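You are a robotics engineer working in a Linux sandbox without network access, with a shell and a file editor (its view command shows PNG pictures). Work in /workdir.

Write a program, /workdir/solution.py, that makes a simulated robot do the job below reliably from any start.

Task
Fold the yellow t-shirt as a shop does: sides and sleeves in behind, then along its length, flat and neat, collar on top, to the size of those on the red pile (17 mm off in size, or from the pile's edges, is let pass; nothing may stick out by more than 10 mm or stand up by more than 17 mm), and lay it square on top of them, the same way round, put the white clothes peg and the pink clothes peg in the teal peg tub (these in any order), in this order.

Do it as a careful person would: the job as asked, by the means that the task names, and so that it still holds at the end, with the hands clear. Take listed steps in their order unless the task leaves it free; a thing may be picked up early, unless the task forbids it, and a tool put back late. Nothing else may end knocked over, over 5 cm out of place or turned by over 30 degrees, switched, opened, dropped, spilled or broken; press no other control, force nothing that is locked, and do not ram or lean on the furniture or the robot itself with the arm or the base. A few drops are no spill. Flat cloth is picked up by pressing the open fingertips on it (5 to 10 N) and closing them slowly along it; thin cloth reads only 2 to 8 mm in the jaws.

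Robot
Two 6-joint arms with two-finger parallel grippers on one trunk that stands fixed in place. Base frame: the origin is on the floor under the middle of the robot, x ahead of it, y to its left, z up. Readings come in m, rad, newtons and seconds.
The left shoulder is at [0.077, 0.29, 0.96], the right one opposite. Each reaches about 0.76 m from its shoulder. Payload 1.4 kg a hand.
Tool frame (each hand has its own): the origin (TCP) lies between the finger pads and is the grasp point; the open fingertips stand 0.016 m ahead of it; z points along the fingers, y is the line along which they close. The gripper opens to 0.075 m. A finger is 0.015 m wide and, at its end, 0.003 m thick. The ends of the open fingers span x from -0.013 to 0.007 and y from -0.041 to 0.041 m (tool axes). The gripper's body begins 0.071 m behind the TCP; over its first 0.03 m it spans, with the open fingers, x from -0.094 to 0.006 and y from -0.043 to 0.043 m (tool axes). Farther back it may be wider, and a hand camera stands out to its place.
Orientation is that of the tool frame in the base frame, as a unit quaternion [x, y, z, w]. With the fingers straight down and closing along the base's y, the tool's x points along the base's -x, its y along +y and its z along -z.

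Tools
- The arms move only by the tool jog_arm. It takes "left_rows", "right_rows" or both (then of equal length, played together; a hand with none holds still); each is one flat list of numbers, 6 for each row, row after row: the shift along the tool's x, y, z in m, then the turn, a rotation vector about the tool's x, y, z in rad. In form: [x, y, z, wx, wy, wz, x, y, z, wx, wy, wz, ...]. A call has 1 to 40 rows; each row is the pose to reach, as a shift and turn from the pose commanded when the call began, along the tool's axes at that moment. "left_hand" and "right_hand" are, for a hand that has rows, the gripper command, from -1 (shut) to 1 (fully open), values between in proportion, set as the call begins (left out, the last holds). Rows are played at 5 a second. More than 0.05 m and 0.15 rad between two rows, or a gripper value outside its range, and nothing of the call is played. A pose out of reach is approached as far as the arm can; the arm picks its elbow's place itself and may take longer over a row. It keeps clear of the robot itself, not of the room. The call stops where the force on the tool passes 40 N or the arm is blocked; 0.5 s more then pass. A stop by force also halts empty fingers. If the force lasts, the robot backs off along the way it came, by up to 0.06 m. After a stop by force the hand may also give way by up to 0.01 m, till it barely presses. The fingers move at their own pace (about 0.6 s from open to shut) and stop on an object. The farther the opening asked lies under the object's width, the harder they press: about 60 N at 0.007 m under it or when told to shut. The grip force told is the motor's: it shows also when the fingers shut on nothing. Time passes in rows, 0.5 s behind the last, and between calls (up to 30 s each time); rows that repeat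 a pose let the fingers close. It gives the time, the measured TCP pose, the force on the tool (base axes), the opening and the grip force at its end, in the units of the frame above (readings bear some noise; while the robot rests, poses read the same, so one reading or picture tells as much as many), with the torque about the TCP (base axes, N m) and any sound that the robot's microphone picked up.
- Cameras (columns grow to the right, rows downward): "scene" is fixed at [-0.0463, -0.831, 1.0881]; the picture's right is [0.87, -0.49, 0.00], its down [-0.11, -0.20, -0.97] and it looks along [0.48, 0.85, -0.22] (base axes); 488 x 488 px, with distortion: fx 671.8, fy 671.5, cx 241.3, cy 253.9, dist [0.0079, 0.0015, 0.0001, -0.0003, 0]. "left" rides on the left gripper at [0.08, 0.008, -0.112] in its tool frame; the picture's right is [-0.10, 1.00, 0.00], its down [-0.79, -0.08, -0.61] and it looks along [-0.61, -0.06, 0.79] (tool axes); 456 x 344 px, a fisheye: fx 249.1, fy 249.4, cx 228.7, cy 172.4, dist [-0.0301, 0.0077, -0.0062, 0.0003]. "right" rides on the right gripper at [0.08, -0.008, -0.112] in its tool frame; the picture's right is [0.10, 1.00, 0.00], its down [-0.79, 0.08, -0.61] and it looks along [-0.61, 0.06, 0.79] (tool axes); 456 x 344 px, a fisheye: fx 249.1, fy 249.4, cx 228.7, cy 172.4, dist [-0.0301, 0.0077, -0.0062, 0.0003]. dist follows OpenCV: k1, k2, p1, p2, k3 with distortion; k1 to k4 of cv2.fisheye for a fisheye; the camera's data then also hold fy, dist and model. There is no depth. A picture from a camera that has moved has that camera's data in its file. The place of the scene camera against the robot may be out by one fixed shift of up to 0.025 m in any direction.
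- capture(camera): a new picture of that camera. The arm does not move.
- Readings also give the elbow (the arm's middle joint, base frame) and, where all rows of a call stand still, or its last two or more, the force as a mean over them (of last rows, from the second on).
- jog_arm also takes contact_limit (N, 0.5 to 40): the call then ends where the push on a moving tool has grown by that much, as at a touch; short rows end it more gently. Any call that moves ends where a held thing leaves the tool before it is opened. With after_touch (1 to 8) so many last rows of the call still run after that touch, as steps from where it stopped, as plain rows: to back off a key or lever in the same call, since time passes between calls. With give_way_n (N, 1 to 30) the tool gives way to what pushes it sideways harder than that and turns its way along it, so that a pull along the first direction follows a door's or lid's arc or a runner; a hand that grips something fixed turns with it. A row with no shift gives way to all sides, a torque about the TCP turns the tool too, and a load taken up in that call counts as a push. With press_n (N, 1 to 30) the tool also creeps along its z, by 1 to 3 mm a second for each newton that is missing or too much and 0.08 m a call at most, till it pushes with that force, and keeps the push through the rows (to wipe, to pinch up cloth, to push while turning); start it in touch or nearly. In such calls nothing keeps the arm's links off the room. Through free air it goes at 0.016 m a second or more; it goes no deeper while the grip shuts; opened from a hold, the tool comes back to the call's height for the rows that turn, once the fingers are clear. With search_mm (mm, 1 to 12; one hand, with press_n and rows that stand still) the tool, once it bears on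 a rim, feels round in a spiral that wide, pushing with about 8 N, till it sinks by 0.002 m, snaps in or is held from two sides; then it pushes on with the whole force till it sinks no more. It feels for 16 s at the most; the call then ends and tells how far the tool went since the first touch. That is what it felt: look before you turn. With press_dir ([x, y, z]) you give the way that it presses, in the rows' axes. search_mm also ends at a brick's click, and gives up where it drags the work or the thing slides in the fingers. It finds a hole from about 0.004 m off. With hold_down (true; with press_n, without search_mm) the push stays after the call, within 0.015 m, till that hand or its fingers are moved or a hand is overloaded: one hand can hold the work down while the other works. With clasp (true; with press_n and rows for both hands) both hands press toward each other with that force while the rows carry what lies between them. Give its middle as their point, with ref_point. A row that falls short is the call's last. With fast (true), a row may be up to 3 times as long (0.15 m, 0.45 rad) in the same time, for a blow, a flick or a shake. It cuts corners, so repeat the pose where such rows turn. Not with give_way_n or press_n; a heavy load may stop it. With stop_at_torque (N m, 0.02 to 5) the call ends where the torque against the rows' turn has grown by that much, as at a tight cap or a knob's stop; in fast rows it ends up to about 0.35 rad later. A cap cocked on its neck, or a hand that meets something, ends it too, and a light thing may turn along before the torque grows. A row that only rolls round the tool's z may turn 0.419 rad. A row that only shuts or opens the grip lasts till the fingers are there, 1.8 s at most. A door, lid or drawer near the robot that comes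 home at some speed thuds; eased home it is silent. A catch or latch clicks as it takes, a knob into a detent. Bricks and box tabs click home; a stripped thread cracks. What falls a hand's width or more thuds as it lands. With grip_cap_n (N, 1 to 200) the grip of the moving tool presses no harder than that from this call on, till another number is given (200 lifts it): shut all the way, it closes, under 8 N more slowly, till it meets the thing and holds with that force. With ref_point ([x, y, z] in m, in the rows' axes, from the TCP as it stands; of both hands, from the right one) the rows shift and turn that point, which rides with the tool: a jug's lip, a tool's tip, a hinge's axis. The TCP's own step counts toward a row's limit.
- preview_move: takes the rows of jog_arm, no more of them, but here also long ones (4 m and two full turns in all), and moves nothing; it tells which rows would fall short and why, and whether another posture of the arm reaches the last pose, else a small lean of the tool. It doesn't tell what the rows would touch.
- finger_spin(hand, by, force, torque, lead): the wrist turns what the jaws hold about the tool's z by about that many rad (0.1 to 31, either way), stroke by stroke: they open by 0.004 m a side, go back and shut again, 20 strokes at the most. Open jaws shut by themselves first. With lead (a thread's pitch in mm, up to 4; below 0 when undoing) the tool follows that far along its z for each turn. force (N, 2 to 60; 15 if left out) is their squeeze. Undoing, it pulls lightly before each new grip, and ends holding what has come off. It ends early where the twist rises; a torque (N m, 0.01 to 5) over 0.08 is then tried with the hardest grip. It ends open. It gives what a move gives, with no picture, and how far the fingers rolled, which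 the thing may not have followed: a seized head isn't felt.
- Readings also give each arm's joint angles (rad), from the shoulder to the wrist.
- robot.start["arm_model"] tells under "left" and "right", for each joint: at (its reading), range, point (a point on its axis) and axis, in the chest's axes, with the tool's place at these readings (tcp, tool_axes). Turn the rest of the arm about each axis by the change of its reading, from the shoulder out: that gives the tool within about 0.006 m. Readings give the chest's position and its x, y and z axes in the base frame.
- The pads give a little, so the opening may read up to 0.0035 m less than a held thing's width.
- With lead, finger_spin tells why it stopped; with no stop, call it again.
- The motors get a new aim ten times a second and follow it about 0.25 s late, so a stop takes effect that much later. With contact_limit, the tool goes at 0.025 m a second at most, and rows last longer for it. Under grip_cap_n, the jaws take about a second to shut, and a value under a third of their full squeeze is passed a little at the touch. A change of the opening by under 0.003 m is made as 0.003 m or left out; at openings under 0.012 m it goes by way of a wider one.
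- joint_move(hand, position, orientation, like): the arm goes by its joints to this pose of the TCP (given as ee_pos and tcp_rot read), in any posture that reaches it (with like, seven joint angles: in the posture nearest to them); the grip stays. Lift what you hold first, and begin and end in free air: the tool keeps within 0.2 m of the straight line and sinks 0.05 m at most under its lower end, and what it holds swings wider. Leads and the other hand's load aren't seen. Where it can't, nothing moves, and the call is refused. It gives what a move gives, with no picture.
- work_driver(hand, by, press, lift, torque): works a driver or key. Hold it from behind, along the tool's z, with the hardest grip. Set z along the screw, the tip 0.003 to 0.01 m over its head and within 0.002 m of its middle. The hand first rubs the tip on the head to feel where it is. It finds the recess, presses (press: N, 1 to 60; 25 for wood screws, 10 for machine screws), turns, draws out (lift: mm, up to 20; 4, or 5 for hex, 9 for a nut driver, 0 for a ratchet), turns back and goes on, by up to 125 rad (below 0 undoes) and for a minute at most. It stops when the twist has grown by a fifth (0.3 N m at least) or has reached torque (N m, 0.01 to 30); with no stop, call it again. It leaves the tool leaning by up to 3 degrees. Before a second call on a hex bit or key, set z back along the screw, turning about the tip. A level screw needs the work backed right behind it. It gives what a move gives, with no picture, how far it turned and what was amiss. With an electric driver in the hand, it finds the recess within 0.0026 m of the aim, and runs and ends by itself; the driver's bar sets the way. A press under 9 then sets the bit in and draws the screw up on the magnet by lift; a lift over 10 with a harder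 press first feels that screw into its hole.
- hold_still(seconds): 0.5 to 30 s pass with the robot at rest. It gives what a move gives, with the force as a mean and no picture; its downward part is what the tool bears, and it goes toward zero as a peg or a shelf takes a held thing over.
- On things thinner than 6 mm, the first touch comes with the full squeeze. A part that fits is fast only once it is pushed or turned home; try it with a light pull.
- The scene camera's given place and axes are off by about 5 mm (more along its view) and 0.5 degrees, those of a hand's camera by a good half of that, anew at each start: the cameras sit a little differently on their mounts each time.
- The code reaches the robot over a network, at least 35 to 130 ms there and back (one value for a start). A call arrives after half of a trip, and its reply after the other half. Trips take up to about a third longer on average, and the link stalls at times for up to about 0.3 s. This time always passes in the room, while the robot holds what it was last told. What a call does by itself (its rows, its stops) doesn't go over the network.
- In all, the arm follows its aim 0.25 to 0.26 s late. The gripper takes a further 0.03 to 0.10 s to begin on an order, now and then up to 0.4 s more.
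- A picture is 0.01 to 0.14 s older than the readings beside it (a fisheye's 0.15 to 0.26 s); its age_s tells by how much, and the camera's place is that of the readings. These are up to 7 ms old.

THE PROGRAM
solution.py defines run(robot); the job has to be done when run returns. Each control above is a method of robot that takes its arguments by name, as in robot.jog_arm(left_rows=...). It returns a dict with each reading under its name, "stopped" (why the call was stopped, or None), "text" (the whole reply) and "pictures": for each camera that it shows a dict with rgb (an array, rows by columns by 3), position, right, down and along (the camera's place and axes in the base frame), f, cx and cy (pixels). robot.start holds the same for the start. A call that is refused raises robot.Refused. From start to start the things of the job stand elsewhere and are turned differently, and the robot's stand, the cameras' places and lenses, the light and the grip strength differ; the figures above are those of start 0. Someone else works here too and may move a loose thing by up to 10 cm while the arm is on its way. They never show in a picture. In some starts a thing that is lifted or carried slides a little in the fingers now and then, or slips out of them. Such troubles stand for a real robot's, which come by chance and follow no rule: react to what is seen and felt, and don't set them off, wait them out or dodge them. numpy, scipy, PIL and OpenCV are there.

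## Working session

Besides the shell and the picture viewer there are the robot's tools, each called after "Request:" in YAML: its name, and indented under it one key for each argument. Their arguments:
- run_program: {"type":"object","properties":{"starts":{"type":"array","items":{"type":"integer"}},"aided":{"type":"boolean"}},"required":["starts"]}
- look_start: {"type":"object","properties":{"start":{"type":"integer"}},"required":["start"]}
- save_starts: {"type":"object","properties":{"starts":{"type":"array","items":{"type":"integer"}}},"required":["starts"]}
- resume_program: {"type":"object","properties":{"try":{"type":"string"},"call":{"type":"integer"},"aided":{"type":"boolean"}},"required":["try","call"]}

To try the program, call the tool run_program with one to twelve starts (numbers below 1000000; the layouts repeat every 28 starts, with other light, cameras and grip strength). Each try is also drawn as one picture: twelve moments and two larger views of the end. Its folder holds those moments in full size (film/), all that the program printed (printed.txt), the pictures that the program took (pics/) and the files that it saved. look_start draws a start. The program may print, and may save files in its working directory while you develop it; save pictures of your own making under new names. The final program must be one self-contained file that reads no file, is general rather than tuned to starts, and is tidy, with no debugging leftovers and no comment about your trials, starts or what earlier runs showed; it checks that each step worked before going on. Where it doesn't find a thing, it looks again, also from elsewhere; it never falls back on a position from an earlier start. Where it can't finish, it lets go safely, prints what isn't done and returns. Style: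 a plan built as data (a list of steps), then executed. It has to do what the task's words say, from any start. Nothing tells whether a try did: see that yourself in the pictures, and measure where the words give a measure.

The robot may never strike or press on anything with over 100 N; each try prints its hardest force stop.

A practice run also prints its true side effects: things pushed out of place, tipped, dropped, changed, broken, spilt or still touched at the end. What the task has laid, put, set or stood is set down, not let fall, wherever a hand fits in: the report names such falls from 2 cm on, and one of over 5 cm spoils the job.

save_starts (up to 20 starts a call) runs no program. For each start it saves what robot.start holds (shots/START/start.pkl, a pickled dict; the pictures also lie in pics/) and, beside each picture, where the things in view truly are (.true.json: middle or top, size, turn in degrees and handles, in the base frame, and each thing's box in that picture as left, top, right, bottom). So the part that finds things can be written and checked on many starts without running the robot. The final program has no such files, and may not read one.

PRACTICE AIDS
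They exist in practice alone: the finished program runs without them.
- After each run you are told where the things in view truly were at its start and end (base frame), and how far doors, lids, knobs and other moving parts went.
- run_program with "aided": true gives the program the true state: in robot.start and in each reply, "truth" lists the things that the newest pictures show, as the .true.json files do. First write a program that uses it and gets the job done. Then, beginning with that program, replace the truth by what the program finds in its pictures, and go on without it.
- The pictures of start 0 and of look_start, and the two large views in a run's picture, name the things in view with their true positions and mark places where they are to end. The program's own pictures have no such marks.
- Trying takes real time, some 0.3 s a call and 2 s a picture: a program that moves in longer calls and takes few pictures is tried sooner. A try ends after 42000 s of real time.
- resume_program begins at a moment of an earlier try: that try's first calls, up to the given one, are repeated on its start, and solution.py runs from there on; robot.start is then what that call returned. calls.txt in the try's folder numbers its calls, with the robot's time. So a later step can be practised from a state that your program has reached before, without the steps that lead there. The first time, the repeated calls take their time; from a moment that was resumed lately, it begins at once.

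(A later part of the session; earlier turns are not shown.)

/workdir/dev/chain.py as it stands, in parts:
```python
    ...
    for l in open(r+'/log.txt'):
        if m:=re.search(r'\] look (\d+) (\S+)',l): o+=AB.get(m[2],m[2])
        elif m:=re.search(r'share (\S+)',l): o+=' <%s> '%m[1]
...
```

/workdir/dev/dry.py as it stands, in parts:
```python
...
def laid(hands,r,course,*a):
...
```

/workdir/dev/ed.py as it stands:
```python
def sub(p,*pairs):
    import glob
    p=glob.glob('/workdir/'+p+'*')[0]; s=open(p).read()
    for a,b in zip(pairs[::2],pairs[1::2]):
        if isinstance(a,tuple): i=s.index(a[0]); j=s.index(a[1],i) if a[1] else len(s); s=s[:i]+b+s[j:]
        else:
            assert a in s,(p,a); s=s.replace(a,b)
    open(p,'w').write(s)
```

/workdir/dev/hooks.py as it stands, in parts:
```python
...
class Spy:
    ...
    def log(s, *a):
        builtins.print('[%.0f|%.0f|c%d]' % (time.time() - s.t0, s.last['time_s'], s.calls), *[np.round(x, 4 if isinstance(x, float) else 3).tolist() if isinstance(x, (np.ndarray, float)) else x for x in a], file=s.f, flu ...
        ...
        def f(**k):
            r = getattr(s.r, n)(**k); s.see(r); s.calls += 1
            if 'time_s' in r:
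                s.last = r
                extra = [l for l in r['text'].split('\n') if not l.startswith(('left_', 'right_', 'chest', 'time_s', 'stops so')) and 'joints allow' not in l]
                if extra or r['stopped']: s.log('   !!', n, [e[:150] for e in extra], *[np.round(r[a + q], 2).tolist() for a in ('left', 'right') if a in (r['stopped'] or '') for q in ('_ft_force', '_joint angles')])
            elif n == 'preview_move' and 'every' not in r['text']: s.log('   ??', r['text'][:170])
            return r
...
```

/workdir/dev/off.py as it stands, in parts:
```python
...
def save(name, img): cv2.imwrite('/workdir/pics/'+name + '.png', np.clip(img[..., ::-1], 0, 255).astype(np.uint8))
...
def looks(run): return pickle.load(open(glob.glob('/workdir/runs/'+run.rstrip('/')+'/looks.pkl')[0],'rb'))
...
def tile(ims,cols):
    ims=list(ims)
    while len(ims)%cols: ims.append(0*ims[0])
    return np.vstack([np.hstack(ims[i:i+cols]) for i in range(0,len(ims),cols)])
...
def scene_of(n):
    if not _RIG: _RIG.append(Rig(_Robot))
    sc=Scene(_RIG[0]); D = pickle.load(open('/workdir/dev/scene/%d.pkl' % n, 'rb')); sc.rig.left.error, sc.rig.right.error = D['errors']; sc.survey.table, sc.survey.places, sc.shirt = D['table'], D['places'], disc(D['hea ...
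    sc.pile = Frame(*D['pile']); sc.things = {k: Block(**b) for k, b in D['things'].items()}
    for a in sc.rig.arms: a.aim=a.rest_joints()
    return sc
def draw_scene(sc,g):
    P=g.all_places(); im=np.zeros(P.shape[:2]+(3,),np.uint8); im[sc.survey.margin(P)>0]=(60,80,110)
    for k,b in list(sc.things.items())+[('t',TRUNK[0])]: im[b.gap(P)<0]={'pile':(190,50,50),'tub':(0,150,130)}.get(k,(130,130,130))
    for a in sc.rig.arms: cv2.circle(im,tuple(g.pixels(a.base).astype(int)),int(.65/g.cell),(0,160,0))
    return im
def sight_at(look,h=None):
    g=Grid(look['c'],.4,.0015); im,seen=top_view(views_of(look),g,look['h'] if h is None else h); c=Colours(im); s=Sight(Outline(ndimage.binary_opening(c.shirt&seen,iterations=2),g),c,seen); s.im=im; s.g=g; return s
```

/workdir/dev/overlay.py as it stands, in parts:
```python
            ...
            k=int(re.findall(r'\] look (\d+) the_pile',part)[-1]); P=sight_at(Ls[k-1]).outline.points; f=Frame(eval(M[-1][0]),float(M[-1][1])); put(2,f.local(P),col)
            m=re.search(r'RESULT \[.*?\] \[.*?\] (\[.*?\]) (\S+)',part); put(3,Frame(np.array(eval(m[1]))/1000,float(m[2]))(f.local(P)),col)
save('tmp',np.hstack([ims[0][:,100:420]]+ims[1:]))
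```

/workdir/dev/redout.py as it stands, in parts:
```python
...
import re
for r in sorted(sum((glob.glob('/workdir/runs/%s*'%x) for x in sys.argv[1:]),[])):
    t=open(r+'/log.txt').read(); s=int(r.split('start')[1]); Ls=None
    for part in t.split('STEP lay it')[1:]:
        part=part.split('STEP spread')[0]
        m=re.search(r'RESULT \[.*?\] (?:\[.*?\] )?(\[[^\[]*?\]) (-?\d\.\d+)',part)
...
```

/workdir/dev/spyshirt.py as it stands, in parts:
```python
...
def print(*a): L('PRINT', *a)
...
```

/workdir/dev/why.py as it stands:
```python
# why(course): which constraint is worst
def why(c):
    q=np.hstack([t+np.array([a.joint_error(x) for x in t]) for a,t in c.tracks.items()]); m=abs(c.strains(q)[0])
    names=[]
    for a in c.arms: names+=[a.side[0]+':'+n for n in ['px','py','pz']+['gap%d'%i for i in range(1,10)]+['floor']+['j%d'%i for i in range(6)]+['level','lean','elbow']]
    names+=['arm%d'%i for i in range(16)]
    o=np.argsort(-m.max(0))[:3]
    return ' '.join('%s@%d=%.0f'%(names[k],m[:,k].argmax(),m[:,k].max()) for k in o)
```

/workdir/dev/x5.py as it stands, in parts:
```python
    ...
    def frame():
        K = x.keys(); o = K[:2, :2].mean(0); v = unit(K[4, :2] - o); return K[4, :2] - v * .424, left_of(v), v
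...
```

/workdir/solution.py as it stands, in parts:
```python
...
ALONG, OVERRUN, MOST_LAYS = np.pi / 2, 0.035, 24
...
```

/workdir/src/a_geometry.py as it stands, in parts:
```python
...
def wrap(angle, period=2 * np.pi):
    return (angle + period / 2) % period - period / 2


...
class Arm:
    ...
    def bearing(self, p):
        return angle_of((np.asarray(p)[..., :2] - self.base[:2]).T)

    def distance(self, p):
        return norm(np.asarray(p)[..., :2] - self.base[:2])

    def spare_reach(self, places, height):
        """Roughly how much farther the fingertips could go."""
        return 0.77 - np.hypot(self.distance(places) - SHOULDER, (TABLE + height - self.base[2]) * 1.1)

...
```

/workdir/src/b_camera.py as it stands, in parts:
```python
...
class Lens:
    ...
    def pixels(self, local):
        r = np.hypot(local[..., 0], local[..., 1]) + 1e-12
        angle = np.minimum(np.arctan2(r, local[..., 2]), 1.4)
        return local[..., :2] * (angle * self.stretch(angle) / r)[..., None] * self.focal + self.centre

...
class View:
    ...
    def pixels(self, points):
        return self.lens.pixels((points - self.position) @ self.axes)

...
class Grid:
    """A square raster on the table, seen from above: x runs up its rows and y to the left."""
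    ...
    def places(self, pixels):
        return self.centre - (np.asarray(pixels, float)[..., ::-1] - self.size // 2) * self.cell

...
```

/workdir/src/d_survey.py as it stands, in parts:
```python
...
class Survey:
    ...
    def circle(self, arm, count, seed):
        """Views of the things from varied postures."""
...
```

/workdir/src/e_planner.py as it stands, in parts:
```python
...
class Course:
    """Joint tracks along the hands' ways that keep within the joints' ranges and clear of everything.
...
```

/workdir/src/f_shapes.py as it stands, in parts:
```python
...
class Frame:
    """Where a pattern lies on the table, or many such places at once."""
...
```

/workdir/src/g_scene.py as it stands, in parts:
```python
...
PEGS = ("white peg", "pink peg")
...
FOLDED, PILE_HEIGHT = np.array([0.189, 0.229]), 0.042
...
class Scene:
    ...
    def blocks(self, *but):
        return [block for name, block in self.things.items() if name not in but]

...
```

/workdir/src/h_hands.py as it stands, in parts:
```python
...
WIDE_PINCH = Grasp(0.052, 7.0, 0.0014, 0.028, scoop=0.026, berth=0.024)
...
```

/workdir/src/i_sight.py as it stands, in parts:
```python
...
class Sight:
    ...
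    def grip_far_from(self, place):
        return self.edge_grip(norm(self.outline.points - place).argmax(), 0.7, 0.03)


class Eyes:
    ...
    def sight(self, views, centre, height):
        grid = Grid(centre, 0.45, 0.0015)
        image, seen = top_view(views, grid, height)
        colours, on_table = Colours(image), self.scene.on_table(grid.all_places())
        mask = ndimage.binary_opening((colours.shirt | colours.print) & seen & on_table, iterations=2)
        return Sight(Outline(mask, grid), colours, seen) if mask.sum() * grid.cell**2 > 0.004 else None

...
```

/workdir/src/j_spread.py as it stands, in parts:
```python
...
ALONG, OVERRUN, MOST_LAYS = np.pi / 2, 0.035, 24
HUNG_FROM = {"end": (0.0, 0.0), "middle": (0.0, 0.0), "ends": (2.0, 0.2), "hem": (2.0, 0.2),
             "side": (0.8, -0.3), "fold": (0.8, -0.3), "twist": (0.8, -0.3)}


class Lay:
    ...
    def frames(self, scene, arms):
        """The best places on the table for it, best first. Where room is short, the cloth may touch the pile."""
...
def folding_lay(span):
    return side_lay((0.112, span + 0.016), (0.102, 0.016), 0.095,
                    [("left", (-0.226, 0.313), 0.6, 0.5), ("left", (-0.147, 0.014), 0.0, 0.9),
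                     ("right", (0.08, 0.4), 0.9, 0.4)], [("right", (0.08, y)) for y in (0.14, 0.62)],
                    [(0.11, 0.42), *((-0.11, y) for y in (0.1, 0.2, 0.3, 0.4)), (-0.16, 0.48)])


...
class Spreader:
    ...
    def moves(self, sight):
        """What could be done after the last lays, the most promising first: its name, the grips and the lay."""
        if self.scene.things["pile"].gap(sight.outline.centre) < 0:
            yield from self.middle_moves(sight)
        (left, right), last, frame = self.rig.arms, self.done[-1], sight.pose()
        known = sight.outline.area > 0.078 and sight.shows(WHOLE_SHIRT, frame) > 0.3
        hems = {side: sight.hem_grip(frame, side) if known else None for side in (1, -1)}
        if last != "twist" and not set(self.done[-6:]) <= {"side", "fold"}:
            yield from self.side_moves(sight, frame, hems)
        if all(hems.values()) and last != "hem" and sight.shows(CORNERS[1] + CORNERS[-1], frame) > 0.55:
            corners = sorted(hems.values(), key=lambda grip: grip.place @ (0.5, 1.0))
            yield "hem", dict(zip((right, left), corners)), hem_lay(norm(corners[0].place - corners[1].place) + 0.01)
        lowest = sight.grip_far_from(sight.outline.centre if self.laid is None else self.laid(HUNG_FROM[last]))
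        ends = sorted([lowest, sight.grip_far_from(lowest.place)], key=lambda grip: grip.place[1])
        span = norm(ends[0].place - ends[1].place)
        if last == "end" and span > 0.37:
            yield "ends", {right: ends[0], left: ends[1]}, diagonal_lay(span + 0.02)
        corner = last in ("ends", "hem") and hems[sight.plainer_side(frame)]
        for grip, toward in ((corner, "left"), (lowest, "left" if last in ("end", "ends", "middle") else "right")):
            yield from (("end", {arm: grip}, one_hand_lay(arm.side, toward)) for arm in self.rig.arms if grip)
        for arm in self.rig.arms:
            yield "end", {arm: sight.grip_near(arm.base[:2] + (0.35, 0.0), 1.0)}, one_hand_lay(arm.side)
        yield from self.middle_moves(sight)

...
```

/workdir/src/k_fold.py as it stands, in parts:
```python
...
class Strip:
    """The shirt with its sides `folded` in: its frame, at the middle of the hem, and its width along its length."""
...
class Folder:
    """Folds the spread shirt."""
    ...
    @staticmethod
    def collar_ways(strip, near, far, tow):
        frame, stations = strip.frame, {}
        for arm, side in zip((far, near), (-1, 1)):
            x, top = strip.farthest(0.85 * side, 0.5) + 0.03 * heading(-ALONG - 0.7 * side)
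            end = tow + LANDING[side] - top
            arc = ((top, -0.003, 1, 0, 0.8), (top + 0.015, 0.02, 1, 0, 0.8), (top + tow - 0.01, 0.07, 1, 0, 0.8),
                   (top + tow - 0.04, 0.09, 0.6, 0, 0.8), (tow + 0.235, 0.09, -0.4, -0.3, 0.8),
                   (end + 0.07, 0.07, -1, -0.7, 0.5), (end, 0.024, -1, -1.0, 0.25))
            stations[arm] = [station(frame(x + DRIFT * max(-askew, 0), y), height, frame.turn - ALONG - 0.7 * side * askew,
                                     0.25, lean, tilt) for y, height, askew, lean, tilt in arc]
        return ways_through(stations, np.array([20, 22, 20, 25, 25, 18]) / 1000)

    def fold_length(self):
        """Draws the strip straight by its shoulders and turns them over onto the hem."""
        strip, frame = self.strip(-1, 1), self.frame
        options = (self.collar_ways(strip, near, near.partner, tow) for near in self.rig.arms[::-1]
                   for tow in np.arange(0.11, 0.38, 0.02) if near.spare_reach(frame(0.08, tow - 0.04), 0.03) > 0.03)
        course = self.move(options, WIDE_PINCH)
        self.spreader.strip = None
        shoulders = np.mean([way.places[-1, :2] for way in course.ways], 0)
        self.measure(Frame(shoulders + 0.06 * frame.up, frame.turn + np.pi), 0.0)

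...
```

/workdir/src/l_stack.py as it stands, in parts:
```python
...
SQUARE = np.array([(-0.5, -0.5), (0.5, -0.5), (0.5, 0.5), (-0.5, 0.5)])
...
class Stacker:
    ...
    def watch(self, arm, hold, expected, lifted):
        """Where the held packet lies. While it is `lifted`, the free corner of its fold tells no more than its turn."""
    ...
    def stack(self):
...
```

```bash
cd /workdir && cat > /tmp/e.py <<'EOF'
exec(open('dev/ed.py').read())
sub('src/j', '''HUNG_FROM = {"end": (0.0, 0.0), "middle": (0.0, 0.0), "ends": (2.0, 0.2), "hem": (2.0, 0.2),
             "side": (0.8, -0.3), "fold": (0.8, -0.3), "twist": (0.8, -0.3)}
''', '',
'''        lowest = sight.grip_far_from(sight.outline.centre if self.laid is None else self.laid(HUNG_FROM[last]))
''', '''        top = (0.0, 0.0) if last in ("end", "middle") else (2.0, 0.2) if last in ("ends", "hem") else (0.8, -0.3)
        lowest = sight.grip_far_from(sight.outline.centre if self.laid is None else self.laid(top))
''')
sub('src/k', 'def collar_ways(strip, near, far, tow):', 'def collar_ways(strip, near, tow, near_slant):',
 'for arm, side in zip((far, near), (-1, 1)):', 'for arm, side, slant in ((near.partner, -1, -0.7), (near, 1, near_slant)):',
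 'frame.turn - ALONG - 0.7 * side * askew,', 'frame.turn - ALONG - slant * askew,',
 '''        options = (self.collar_ways(strip, near, near.partner, tow) for near in self.rig.arms[::-1]
''', '''        options = (self.collar_ways(strip, near, tow, slant) for near in self.rig.arms[::-1] for slant in (0.7, 1.15)
''')
EOF
python3 /tmp/e.py; cat > /tmp/t.py <<'EOF'
exec(open('/workdir/dev/off.py').read()); exec(open('/workdir/dev/why.py').read())
sc=scene_of(229); l,r=sc.rig.arms; L=looks('054_start229')[20]; s=sight_at(L)
st=Strip(s.outline,Frame((.366,.691),3.1318),(-1,1))
for slant in (.7,.9,1.15):
  for tow in np.arange(0.11, 0.38, 0.02):
    if r.spare_reach(st.frame(0.08, tow - 0.04), 0.03) > 0.03:
        c=Course(Folder.collar_ways(st,r,tow,slant),sc.blocks(),WIDE_PINCH); print(slant,round(tow,2),c.sound,round(c.fault,1),why(c))
EOF
python3 /tmp/t.py; grep -n "seen\|haul\|RESULT\|packet" runs/054_start226/log.txt | cut -c1-250 | tail -22
```

```text
0.7 0.35 False 10.1 r:level@11=10 r:elbow@11=6 r:py@11=4
0.7 0.37 False 10.1 r:level@11=10 r:elbow@11=6 r:py@11=4
0.9 0.35 False 10.7 r:level@11=11 r:elbow@11=6 r:py@11=4
0.9 0.37 False 10.7 r:level@11=11 r:elbow@11=6 r:py@11=4
1.15 0.35 False 11.9 r:level@11=12 r:elbow@11=7 r:py@11=5
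1.15 0.37 False 11.9 r:level@11=12 r:elbow@11=7 r:py@11=5
2:[108|101|c92]   packet [0.19, 0.223] [0.697, 0.225] 5.4517
203:[2836|659|c411]   packet [0.204, 0.24] [0.322, 0.334] 6.2591
206:[2841|667|c417]   packet [0.19, 0.222] [0.696, 0.225] 5.4566
208:[2841|667|c417]   packet [0.205, 0.24] [0.322, 0.334] 6.2661
210:[2843|670|c418]   haul l -0.1 cost 11.5 from [-243, -199] 0.8 tw [-0.0, -0.6] expect [-4, 0] 0.002 end [60, -68] 0.002
213:[2878|679|c423]   haul l -0.14 cost 11.3 from [-243, -199] 0.8 tw [0.0, -0.6] expect [-79, 44] -0.093 end [60, -68] 0.002
217:[3054|693|c427] True   seen [-73, 68] -0.303 hold [78, -77] hand [-22, -29] -0.457
218:[3054|693|c427]   haul l 0.06 cost 3.3 from [-22, -29] -0.3 tw [-0.23, 0.25] expect [-37, 15] -0.119 end [72, -79] -0.019
222:[3132|698|c430] True   seen [-54, -2] 0.091 hold [78, -77] hand [31, -72] -0.095
223:[3132|698|c430]   haul l -0.14 cost 7.2 from [31, -72] 0.09 tw [-0.06, -0.45] expect [-3, 6] 0.095 end [75, -79] 0.004
227:[3209|704|c433] True   seen [-6, -1] 0.027 hold [86, -65] hand [82, -64] -0.345
228:[3209|704|c433]   haul l -0.14 cost 1.0 from [82, -64] 0.03 tw [-0.25, -0.22] expect [-5, -2] 0.024 end [83, -66] 0.024
234:[3253|723|c446]   packet [0.21, 0.224] [0.683, 0.221] 5.7588
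236:[3257|731|c451]   RESULT [210, 224] [216, 232] [-7, -13] 0.289 rclf [20, -3, 21, 30] b 5 h 42 43 share 2.53
```

```bash
cd /workdir && grep -n "def spare_pinch" -A12 src/a_*.py; grep -n "def spare_reach" -A6 src/a_*.py; cat > /tmp/t.py <<'EOF'
exec(open('/workdir/dev/off.py').read()); exec(open('/workdir/dev/why.py').read())
sc=scene_of(229); l,r=sc.rig.arms; L=looks('054_start229')[20]; s=sight_at(L)
st=Strip(s.outline,Frame((.366,.691),3.1318),(-1,1))
for slant in (-.3,0,.3,.7,1.15,1.4,1.6,1.9):
    w=Folder.collar_ways(st,r,.35,.7); w2=Folder.collar_ways(st,r,.35,slant)
    n=len(w[r].places); w[r].closing+= (0.7-slant)*np.clip(1-np.arange(n)/20,0,1)
    c=Course(w,sc.blocks(),WIDE_PINCH); print(slant,c.sound,round(c.fault,1),why(c),w[r].places[0].round(3),r.distance(w[r].places[0]).round(3),w[r].closing[0].round(2),r.bearing(w[r].places[0]).round(2))
EOF
python3 /tmp/t.py; grep -n "  lay" runs/054_start229/log.txt | sed -n 15,22p
```

```text
217:    def spare_pinch(self, places, closing, twist):
218-        """The same with both fingertips on the table, closing within `twist` of a direction."""
219-        askew = abs(wrap(closing - self.bearing(places) - np.pi / 2, np.pi))
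220-        return 0.52 + 0.13 * np.cos(np.maximum(askew - twist, 0)) - self.distance(places)
221-
222-    def within_reach(self, place, height):
223-        return place + unit(self.base[:2] - place) * max(0.015 - self.spare_reach(place, height), 0)
224-
225-    def rest_joints(self):
226-        return np.array([0.65 * self.sign, -0.3, 1.5, 1.4, 0.0, 0.0])
227-
228-
213:    def spare_reach(self, places, height):
214-        """Roughly how much farther the fingertips could go."""
215-        return 0.77 - np.hypot(self.distance(places) - SHOULDER, (TABLE + height - self.base[2]) * 1.1)
216-
217-    def spare_pinch(self, places, closing, twist):
218-        """The same with both fingertips on the table, closing within `twist` of a direction."""
219-        askew = abs(wrap(closing - self.bearing(places) - np.pi / 2, np.pi))
-0.3 True 3.2 r:gap5@52=1 r:py@52=1 r:gap9@52=1 [0.275 0.333 0.737] 0.669 1.86 1.24
0 True 2.5 r:gap5@52=2 r:py@52=1 r:pz@52=1 [0.275 0.333 0.737] 0.669 1.56 1.24
0.3 False 9.5 r:level@11=10 r:elbow@11=6 r:py@11=4 [0.275 0.333 0.737] 0.669 1.26 1.24
0.7 False 10.1 r:level@11=10 r:elbow@11=6 r:py@11=4 [0.275 0.333 0.737] 0.669 0.86 1.24
1.15 False 11.9 r:level@11=12 r:elbow@11=6 r:py@11=5 [0.275 0.333 0.737] 0.669 0.41 1.24
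1.4 True 2.6 r:gap1@11=3 r:elbow@11=2 r:px@11=1 [0.275 0.333 0.737] 0.669 0.16 1.24
1.6 True 3.4 r:gap1@11=3 r:elbow@11=2 r:px@11=1 [0.275 0.333 0.737] 0.669 -0.04 1.24
1.9 True 3.7 r:gap1@11=4 r:elbow@11=3 r:px@11=2 [0.275 0.333 0.737] 0.669 -0.34 1.24
87:[1239|313|c215]   lay [0.6, 0.562] 2.16
89:[1239|313|c215]   lay [0.525, 0.625] 2.48
92:[1241|313|c215]   lay [0.575, 0.588] 2.24
94:[1242|313|c215]   lay [0.55, 0.6] 2.4
96:[1242|313|c215]   lay [0.6, 0.562] 2.16
98:[1242|313|c215]   lay [0.55, 0.612] 2.24
100:[1243|313|c215]   lay [0.525, 0.625] 2.48
103:[1245|313|c215]   lay [0.425, 0.162] 5.12
```

```bash
cd /workdir && cat > /tmp/e.py <<'EOF'
exec(open('dev/ed.py').read())
sub('src/k', 'def collar_ways(strip, near, tow, near_slant):', 'def collar_ways(strip, near, tow, slant):',
 'for arm, side, slant in ((near.partner, -1, -0.7), (near, 1, near_slant)):', 'for arm, side, first in ((near.partner, -1, 1), (near, 1, slant)):',
 'frame.turn - ALONG - slant * askew,', 'frame.turn - ALONG - 0.7 * side * askew,',
 '((top, -0.003, 1, 0, 0.8), (top + 0.015, 0.02, 1, 0, 0.8),', '((top, -0.003, first, 0, 0.8), (top + 0.015, 0.02, first, 0, 0.8),',
 'for slant in (0.7, 1.15)', 'for slant in (1, 2)')
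sub('src/j', '("right", (0.08, 0.4), 0.9, 0.4)', '("right", (0.08, 0.38), 0.9, 0.4)')
EOF
python3 /tmp/e.py; cat dev/hauls.py | cut -c1-300; python3 - <<'EOF'
import pickle
L=pickle.load(open('/workdir/runs/054_start226/looks.pkl','rb')); print([(i+1,l['note'],l['h']) for i,l in enumerate(L)][-7:])
EOF
```

```text
# hauls.py RUNS: end game of each haul
import sys,glob,re,numpy as np
for run in sys.argv[1:]:
  for r in sorted(glob.glob('/workdir/runs/%s_*'%run)):
    for part in open(r+'/log.txt').read().split('STEP lay it on')[1:]:
        part=part.split('STEP')[0]; R=re.findall(r'RESULT (.*) over r,c,l,f (.*)',part)
        if not R: continue
        H=re.findall(r'haul (\w) (\S+) cost (\S+) from (\[.*?\]) (\S+) tw (\[.*?\]) expect (\[.*?\]) (\S+) end (\[.*?\]) (\S+)',part.split('pinch True')[1])
        S=re.findall(r'seen (\[.*?\]) (\S+) hold (\[.*?\]) hand (\[.*?\]) (\S+)',part); h=re.findall(r'\] look \d+ \S+ .* h(\d+)',part)
        mv=sum(np.linalg.norm(np.subtract(eval(a),eval(b))) for a,b in re.findall(r'MOVED folded red t-shirt (\[.*?\]) (\[.*?\])',part))
        e=float(H[0][1])
        print((' '.join(map(str,[r.split('start')[1],H[0][0],e,'t0',H[0][4],'nom',H[0][8],'| d',*['%.2f'%(float(s[1])-float(x[7])) for s,x in zip(S,H)],'| last',S[-1][0],S[-1][1],'hand',S[-1][3],'tw %.2f'%(float(S[-1][4])-e),'end',H[-1][8],'|',*R[0],int(h[-1])-42 if h else '','mv%d'%(mv*1000)]))).re
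[(17, 'its_length', 0.015), (18, 'the_pile', 0.051000000000000004), (19, 'the_pile', 0.051000000000000004), (20, 'the_pile', 0.051000000000000004), (21, 'the_pile', 0.057), (22, 'middle', 0.005), (23, 'end', 0.005)]
```

```bash
cd /workdir && cat > dev/watch.py <<'EOF'
# watch.py size RUNS: the looks during each haul in the pile's frame, with the fitted frames
exec(open('/workdir/dev/off.py').read())
import re
sz=int(sys.argv[1]); ims=[]
for r in sorted(sum((glob.glob('/workdir/runs/%s*'%x) for x in sys.argv[2:]),[])):
    t=open(r+'/log.txt').read(); LK=None
    for part in t.split('STEP lay it on')[1:]:
        part=part.split('STEP spread')[0]
        S=re.findall(r'\] look (\d+) the_pile.*?seen (\[.*?\]) (\S+)',part,re.S)
        if not S: continue
        LK=LK or looks(os.path.basename(r)); N=[int(n) for n in re.findall(r'\] look (\d+) ',part)]
        P=Frame(*[LK[n-1]['haul']['pile'] for n in N if 'haul' in LK[n-1]][-1]); row=[]
        R=re.search(r'RESULT \[.*?\] \[.*?\] (\[.*?\]) (\S+)',part)
        for n,o,tu in (S+([(N[-1],R[1],R[2])] if R else []))[-4:]:
            s=sight_at(LK[int(n)-1]); u=np.linspace(-.22,.22,sz); pl=P(np.stack(np.meshgrid(u,-u),-1)); im=cv2.remap(s.im,s.g.pixels(pl).astype(np.float32),None,cv2.INTER_CUBIC); im*=170/np.percentile(im[...,0],90); im=im.clip(0,255).astype(np.uint8)
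            px=lambda q:((q*[1,-1]+.22)/.44*sz).round().astype(np.int32)
            cv2.polylines(im,[px(SQUARE*FOLDED)],True,(255,255,255)); cv2.polylines(im,[px(Frame(np.array(eval(o))/1000,float(tu))(SQUARE*FOLDED))],True,(0,255,0))
            cv2.putText(im,'%s/%s %s'%(r.split('start')[1],n,tu),(2,14),0,.5,(255,255,255),1); row.append(im)
        ims+=[0*row[0]]*(4-len(row))+row
save('tmp',tile(ims,4 if len(ims)<=8 else 8))
EOF
python3 dev/watch.py 400 054_start226
```

```text
(no output)
```

View /workdir/pics/tmp.png

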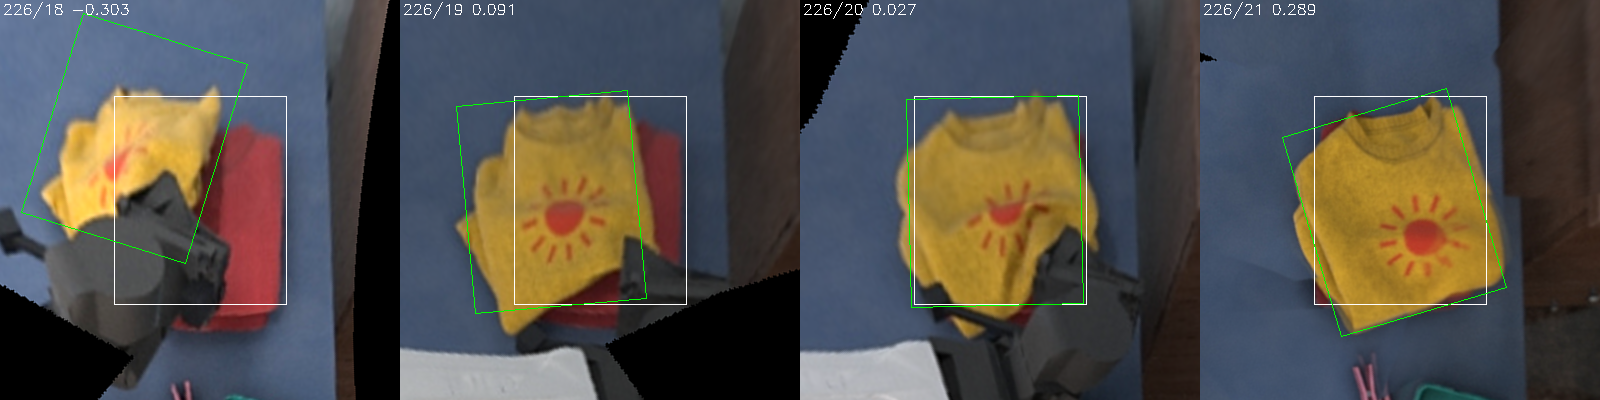

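```bash
cd /workdir && python3 dev/watch.py 230 053 054; grep -n "def look_at" -A32 src/c_*.py; grep -n "def outlooks_of\|outlooks =" -A12 src/c_*.py | head -40
```

```text
171:    def look_at(self, arm, places, count):
172-        """`count` views that together show these places on the table best."""
173-        quality = self.free_outlooks(arm)[:, None] * self.outlook_quality(arm, on_plane(places, 0.0))
174-        chosen = []
175-        for _ in range(3 * count):
176-            chosen = chosen[1:] if len(chosen) == count else chosen
177-            had = quality[chosen].max(0) if chosen else 0.0
178-            chosen.append(np.log(np.maximum(quality, had) + 0.01 * quality + 0.05).sum(1).argmax())
179-        postures = sorted(self.outlooks[arm][0][chosen], key=lambda q: abs(q - arm.aim).max())
180-        return [self.view_from(arm, np.clip(q - arm.joint_error(q), JOINT_LOW, JOINT_HIGH)) for q in postures]
181-
182-    def look_round(self, arm, places, count):
183-        """Views of these places from `count` different sides, taken as they are asked for."""
184-        self.rest(arm.partner)
185-        postures, cameras, _ = self.outlooks[arm]
186-        merit = np.log(self.outlook_quality(arm, on_plane(places, 0.02)) + 0.05).sum(1)
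187-        for _ in range(count):
188-            best = merit.argmax()
189-            merit[norm(cameras - cameras[best]) < 0.09] = -np.inf
190-            yield self.view_from(arm, np.clip(postures[best] - arm.joint_error(postures[best]), JOINT_LOW, JOINT_HIGH))
191-
192-    def by_distance(self, place):
193-        return sorted(self.arms, key=lambda arm: (arm.holding, arm.distance(place)))
194-
195-
10:        self.outlooks = {arm: self.make_outlooks(arm) for arm in self.arms}
11-
12-    def call(self, control, **arguments):
13-        """Calls a control and notes its readings; False if the robot refused or broke off."""
14-        try:
15-            reply = getattr(self.robot, control)(**arguments)
16-        except self.robot.Refused:
17-            return False
18-        self.time = reply["time_s"]
19-        for arm in self.arms:
20-            arm.update(reply)
21-        return not reply["stopped"] and "out of reach" not in reply["text"]
22-
```

View /workdir/pics/tmp.png

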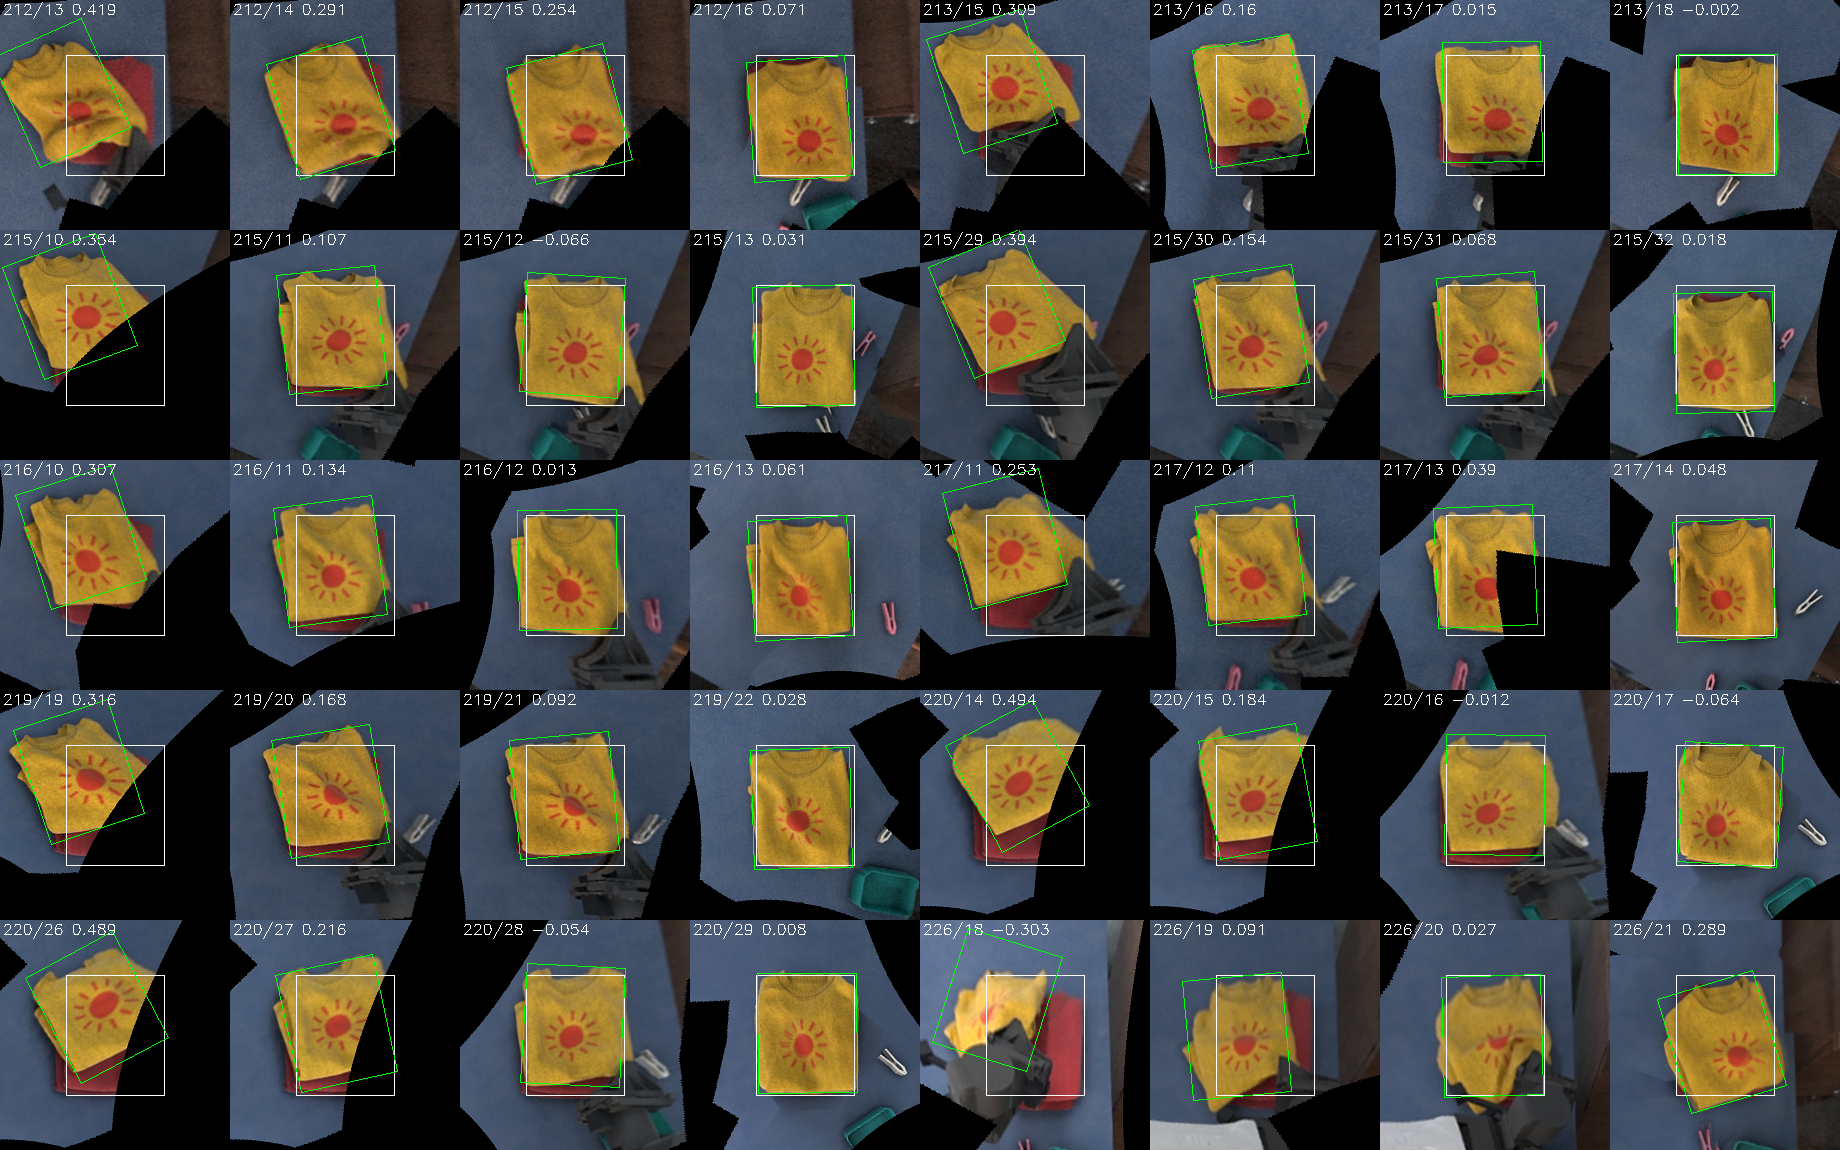

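```bash
cd /workdir && python3 - <<'EOF'
import glob,re
for r in sorted(glob.glob('runs/0[45]*_start*')):
    n=int(r.split('start')[1])
    if n%28 not in (2,5,15,18): continue
    try: t=open(r+'/log.txt').read()
    except Exception: continue
    for part in t.split('STEP lay it on')[1:]:
        part=part.split('STEP spread')[0]
        h=re.search(r'haul (.*?) expect',part); R=re.search(r'RESULT (.*)',part)
        print(r[5:],n%28,h and h[1],'|',R and R[1][:100])
EOF
python3 - <<'EOF'
exec(open('/workdir/dev/off.py').read())
ims=[]
have=sorted(int(os.path.basename(f)[:-4]) for f in glob.glob('/workdir/dev/scene/*.pkl'))
for lay in (2,5,15,18):
    n=[k for k in have if k%28==lay][-1]; sc=scene_of(n); G=Grid((.5,.3),.55,.0025); im=draw_scene(sc,G); arms={a.side:a for a in sc.rig.arms}
    for p in PEGS: sc.things.pop(p,None)
    la=folding_lay(.39); f=next(la.frames(sc,arms)); cv2.polylines(im,[G.pixels(f(la.rim.points)).astype(np.int32)],True,(255,255,0)); cv2.circle(im,tuple(G.pixels(f(0,.42)).astype(int)),4,(255,255,0),-1)
    cv2.circle(im,tuple(G.pixels(sc.pile(0,.11)).astype(int)),4,(255,255,255),-1); cv2.putText(im,'%d (%d)'%(n,lay),(5,20),0,.6,(255,255,255),2); ims.append(im); print(n,sc.pile.origin.round(3),round(wrap(sc.pile.turn),2),f.origin,f.turn)
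save('tmp',tile(ims,4))
EOF
```

```text
046_start114 2 l -0.35 cost 9.9 from [-264, -213] 0.71 tw [-0.0, -0.52] | [198, 211] [6, -46] -0.023 over r,c,l,f [17, -51, 2, 43]
046_start114 2 l -0.35 cost 9.2 from [-265, -160] 0.76 tw [-0.0, -0.51] | [181, 218] [32, -52] -0.08 over r,c,l,f [32, -55, -28, 60]
047_start142 2 l -0.35 cost 8.6 from [-220, -194] 0.82 tw [-0.0, -0.48] | None
052_start198 2 l -0.35 cost 22.7 from [-241, -228] 0.62 tw [0.0, -0.6] | [198, 229] [216, 243] [-4, 4] 0.035 rclf [3, 12, 26, 2] b 15 h 45 39 share 1.62
054_start226 2 l -0.1 cost 11.5 from [-243, -199] 0.8 tw [-0.0, -0.6] | [210, 224] [216, 232] [-7, -13] 0.289 rclf [20, -3, 21, 30] b 5 h 42 43 share 2.53
226 [0.697 0.225] -0.82 [0.3375 0.6375] 3.12
229 [0.704 0.305] -0.64 [0.375 0.675] 3.04
239 [0.606 0.292] -1.18 [0.2375 0.675 ] 3.2800000000000002
214 [0.638 0.351] -0.57 [0.325 0.725] 3.12
```

View /workdir/pics/tmp.png

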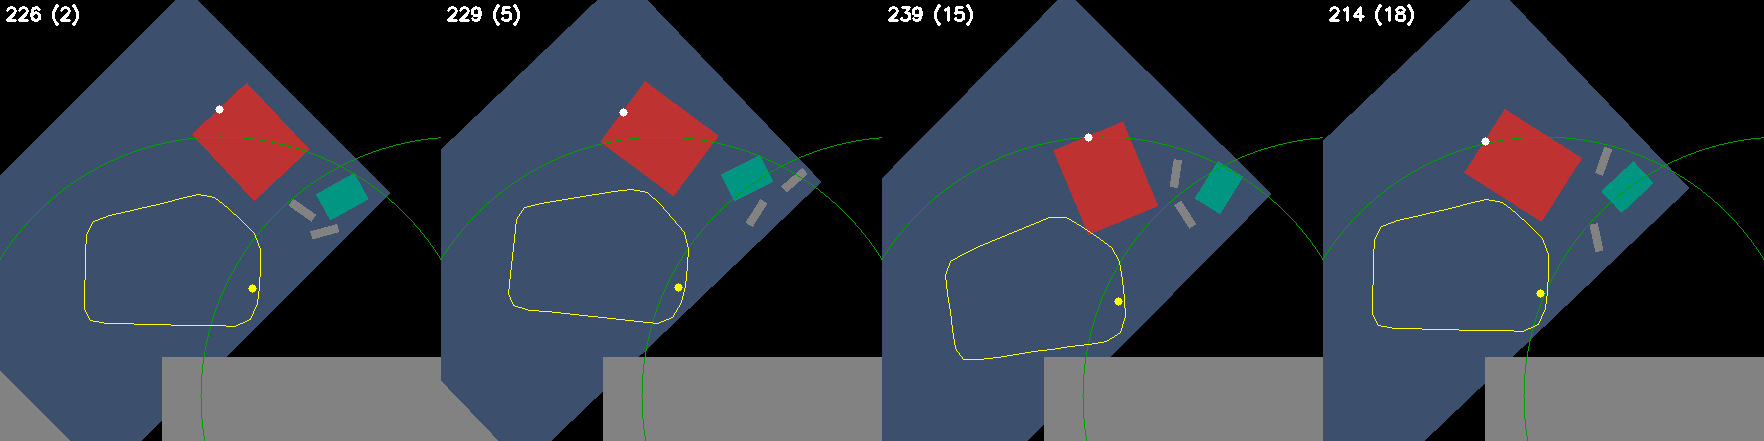

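```bash
cd /workdir; grep -h "  haul" runs/05[34]*/log.txt | awk '{$1="";print}' | grep "from \[-[123][0-9][0-9]" | cut -c1-70 | uniq | awk 'NR%2==1'; grep -ln "load_scene" dev/*.py; cat dev/spyon.py | cut -c1-330; cat dev/hooks.py | cut -c1-260
```

```text
 haul r -0.1 cost 22.1 from [-355, -94] 0.85 tw [0.0, -0.6] expect [-4
 haul r -0.35 cost 3.9 from [-326, 131] 0.55 tw [0.0, -0.22] expect [-
 haul r 0.15 cost 4.2 from [-383, 77] 1.03 tw [0.0, -0.35] expect [-4,
 haul r 0.15 cost 4.3 from [-316, 52] 0.99 tw [0.0, -0.4] expect [-4, 
 haul r 0.15 cost 19.9 from [-385, -262] 1.69 tw [-0.0, -0.6] expect [
 haul r 0.15 cost 19.2 from [-380, -261] 1.69 tw [0.0, -0.6] expect [-
 haul l -0.1 cost 11.5 from [-243, -199] 0.8 tw [-0.0, -0.6] expect [-
dev/dry.py
dev/res.py
dev/spyon.py
dev/x19.py
dev/x20.py
SPY = None
# why(course): which constraint is worst
def why(c):
    q=np.hstack([t+np.array([a.joint_error(x) for x in t]) for a,t in c.tracks.items()]); m=abs(c.strains(q)[0])
    names=[]
    for a in c.arms: names+=[a.side[0]+':'+n for n in ['px','py','pz']+['gap%d'%i for i in range(1,10)]+['floor']+['j%d'%i for i in range(6)]+['level','lean','elbow']]
    names+=['arm%d'%i for i in range(16)]
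    o=np.argsort(-m.max(0))[:3]
    return ' '.join('%s@%d=%.0f'%(names[k],m[:,k].argmax(),m[:,k].max()) for k in o)
def L(*a): SPY.log(*a)
def watch(cls, name, tell):
    old = getattr(cls, name)
    def new(self, *a, **k):
        r = old(self, *a, **k); tell(self, r, *a, **k); return r
    setattr(cls, name, new)
def pack(V): return [(v.arm.side, cv2.imencode('.jpg', v.rgb[..., ::-1], [1, 97, cv2.IMWRITE_JPEG_SAMPLING_FACTOR, cv2.IMWRITE_JPEG_SAMPLING_FACTOR_444])[1], v.position, v.axes, v.shut, v.q, v.way) for v in V]
def mm(arms): return [round(a.width * 1000, 1) for a in arms]
watch(Course, '__init__', lambda s, r, *a: (s.grasp or not s.sound) and L('  course', ''.join(a.side[0] for a in s.arms), s.length, round(s.cost), round(s.fault, 1), why(s) * bool(s.fault > 3)))
watch(Hands, 'take', lambda s, r, c, *a: L('  pinch', r, mm(c.arms), [((a.pose()[0] - w.places[HOLD_ROW]) * 1000).round().tolist() for a, w in zip(c.arms, c.ways)]))
watch(Hands, 'follow', lambda s, r, c, *a: L('  follow', r, mm(c.arms), [((a.pose()[0] - w.places[-1]) * 1000).round().tolist() for a, w in zip(c.arms, c.ways)]))
_lg = Hands.let_go
def let_go(s, arms, *o): L('  open from', mm(arms)); _lg(s, arms, *o)
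Hands.let_go = let_go
watch(Rig, 'recover', lambda s, r, a: L('  RECOVER', a.side))
watch(Scene, 'locate', lambda s, r, n: L('  at', n, r.centre, round(r.turn, 2)))
def keep_scene(sc):
    sv = sc.survey; pickle.dump(dict(errors=[a.error for a in sc.rig.arms], table=sv.table, places=sv.places, heap=sc.shirt.mean(0), pile=(sc.pile.origin, sc.pile.turn), things={k: vars(b) for k, b in sc.things.items()}), open('/workdir/dev/scene/%d.pkl' % START, 'wb'))
def load_scene(sc, n):
    D = pickle.load(open('/workdir/dev/scene/%d.pkl' % n, 'rb')); sc.rig.left.error, sc.rig.right.error = D['errors']; sc.survey.table, sc.survey.places, sc.shirt = D['table'], D['places'], disc(D['heap'], .17)
    sc.pile = Frame(*D['pile']); sc.things = {k: Block(**b) for k, b in D['things'].items()}
import os, time, pickle, builtins, traceback
START = int(os.getcwd().split('start')[-1].split('_')[0]) if 'start' in os.getcwd() else -1
class Spy:
    def __init__(s, robot):
        s.r = robot; s.start = robot.start; s.Refused = robot.Refused; s.calls = 0
        if 'arm_model' not in s.start or s.start.get('time_s', 1) > 0:
            s.start = robot.hold_still(seconds=.5); s.start['pictures'] = {c: robot.capture(camera=c)['pictures'][c] for c in ('left', 'right')}; s.calls = 3
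        s.last = s.start; s.truth = {}; s.t0 = time.time(); s.f = open('log.txt', 'w'); s.see(robot.start)
    def see(s, r):
        for t in r.get('truth', [])[::-1]:
            if 'centre' in t and not (t['name'].startswith('folded') and t['centre'][2] < .76) and 'brass' not in t['name']:
                o = s.truth.get(t['name']); s.truth[t['name']] = t
                if o and t['name'].endswith(('red t-shirt', 'tub')) and np.linalg.norm(np.subtract(o['centre'], t['centre'])) > .004: s.log('   MOVED', t['name'], o['centre'], t['centre'])
    def log(s, *a):
        builtins.print('[%.0f|%.0f|c%d]' % (time.time() - s.t0, s.last['time_s'], s.calls), *[np.round(x, 4 if isinstance(x, float) else 3).tolist() if isinstance(x, (np.ndarray, float)) else x for x in a], file=s.f, flush=True)
    def __getattr__(s, n):
        def f(**k):
            r = getattr(s.r, n)(**k); s.see(r); s.calls += 1
            if 'time_s' in r:
                s.last = r
                extra = [l for l in r['text'].split('\n') if not l.startswith(('left_', 'right_', 'chest', 'time_s', 'stops so')) and 'joints allow' not in l]
                if extra or r['stopped']: s.log('   !!', n, [e[:150] for e in extra], *[np.round(r[a + q], 2).tolist() for a in ('left', 'right') if a in (r['stopped'] or '') for q in ('_ft_force', '_joint angles')])
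            elif n == 'preview_move' and 'every' not in r['text']: s.log('   ??', r['text'][:170])
            return r
        return f
def save(name, img): cv2.imwrite(name + '.png', np.clip(img[..., ::-1], 0, 255).astype(np.uint8))
```

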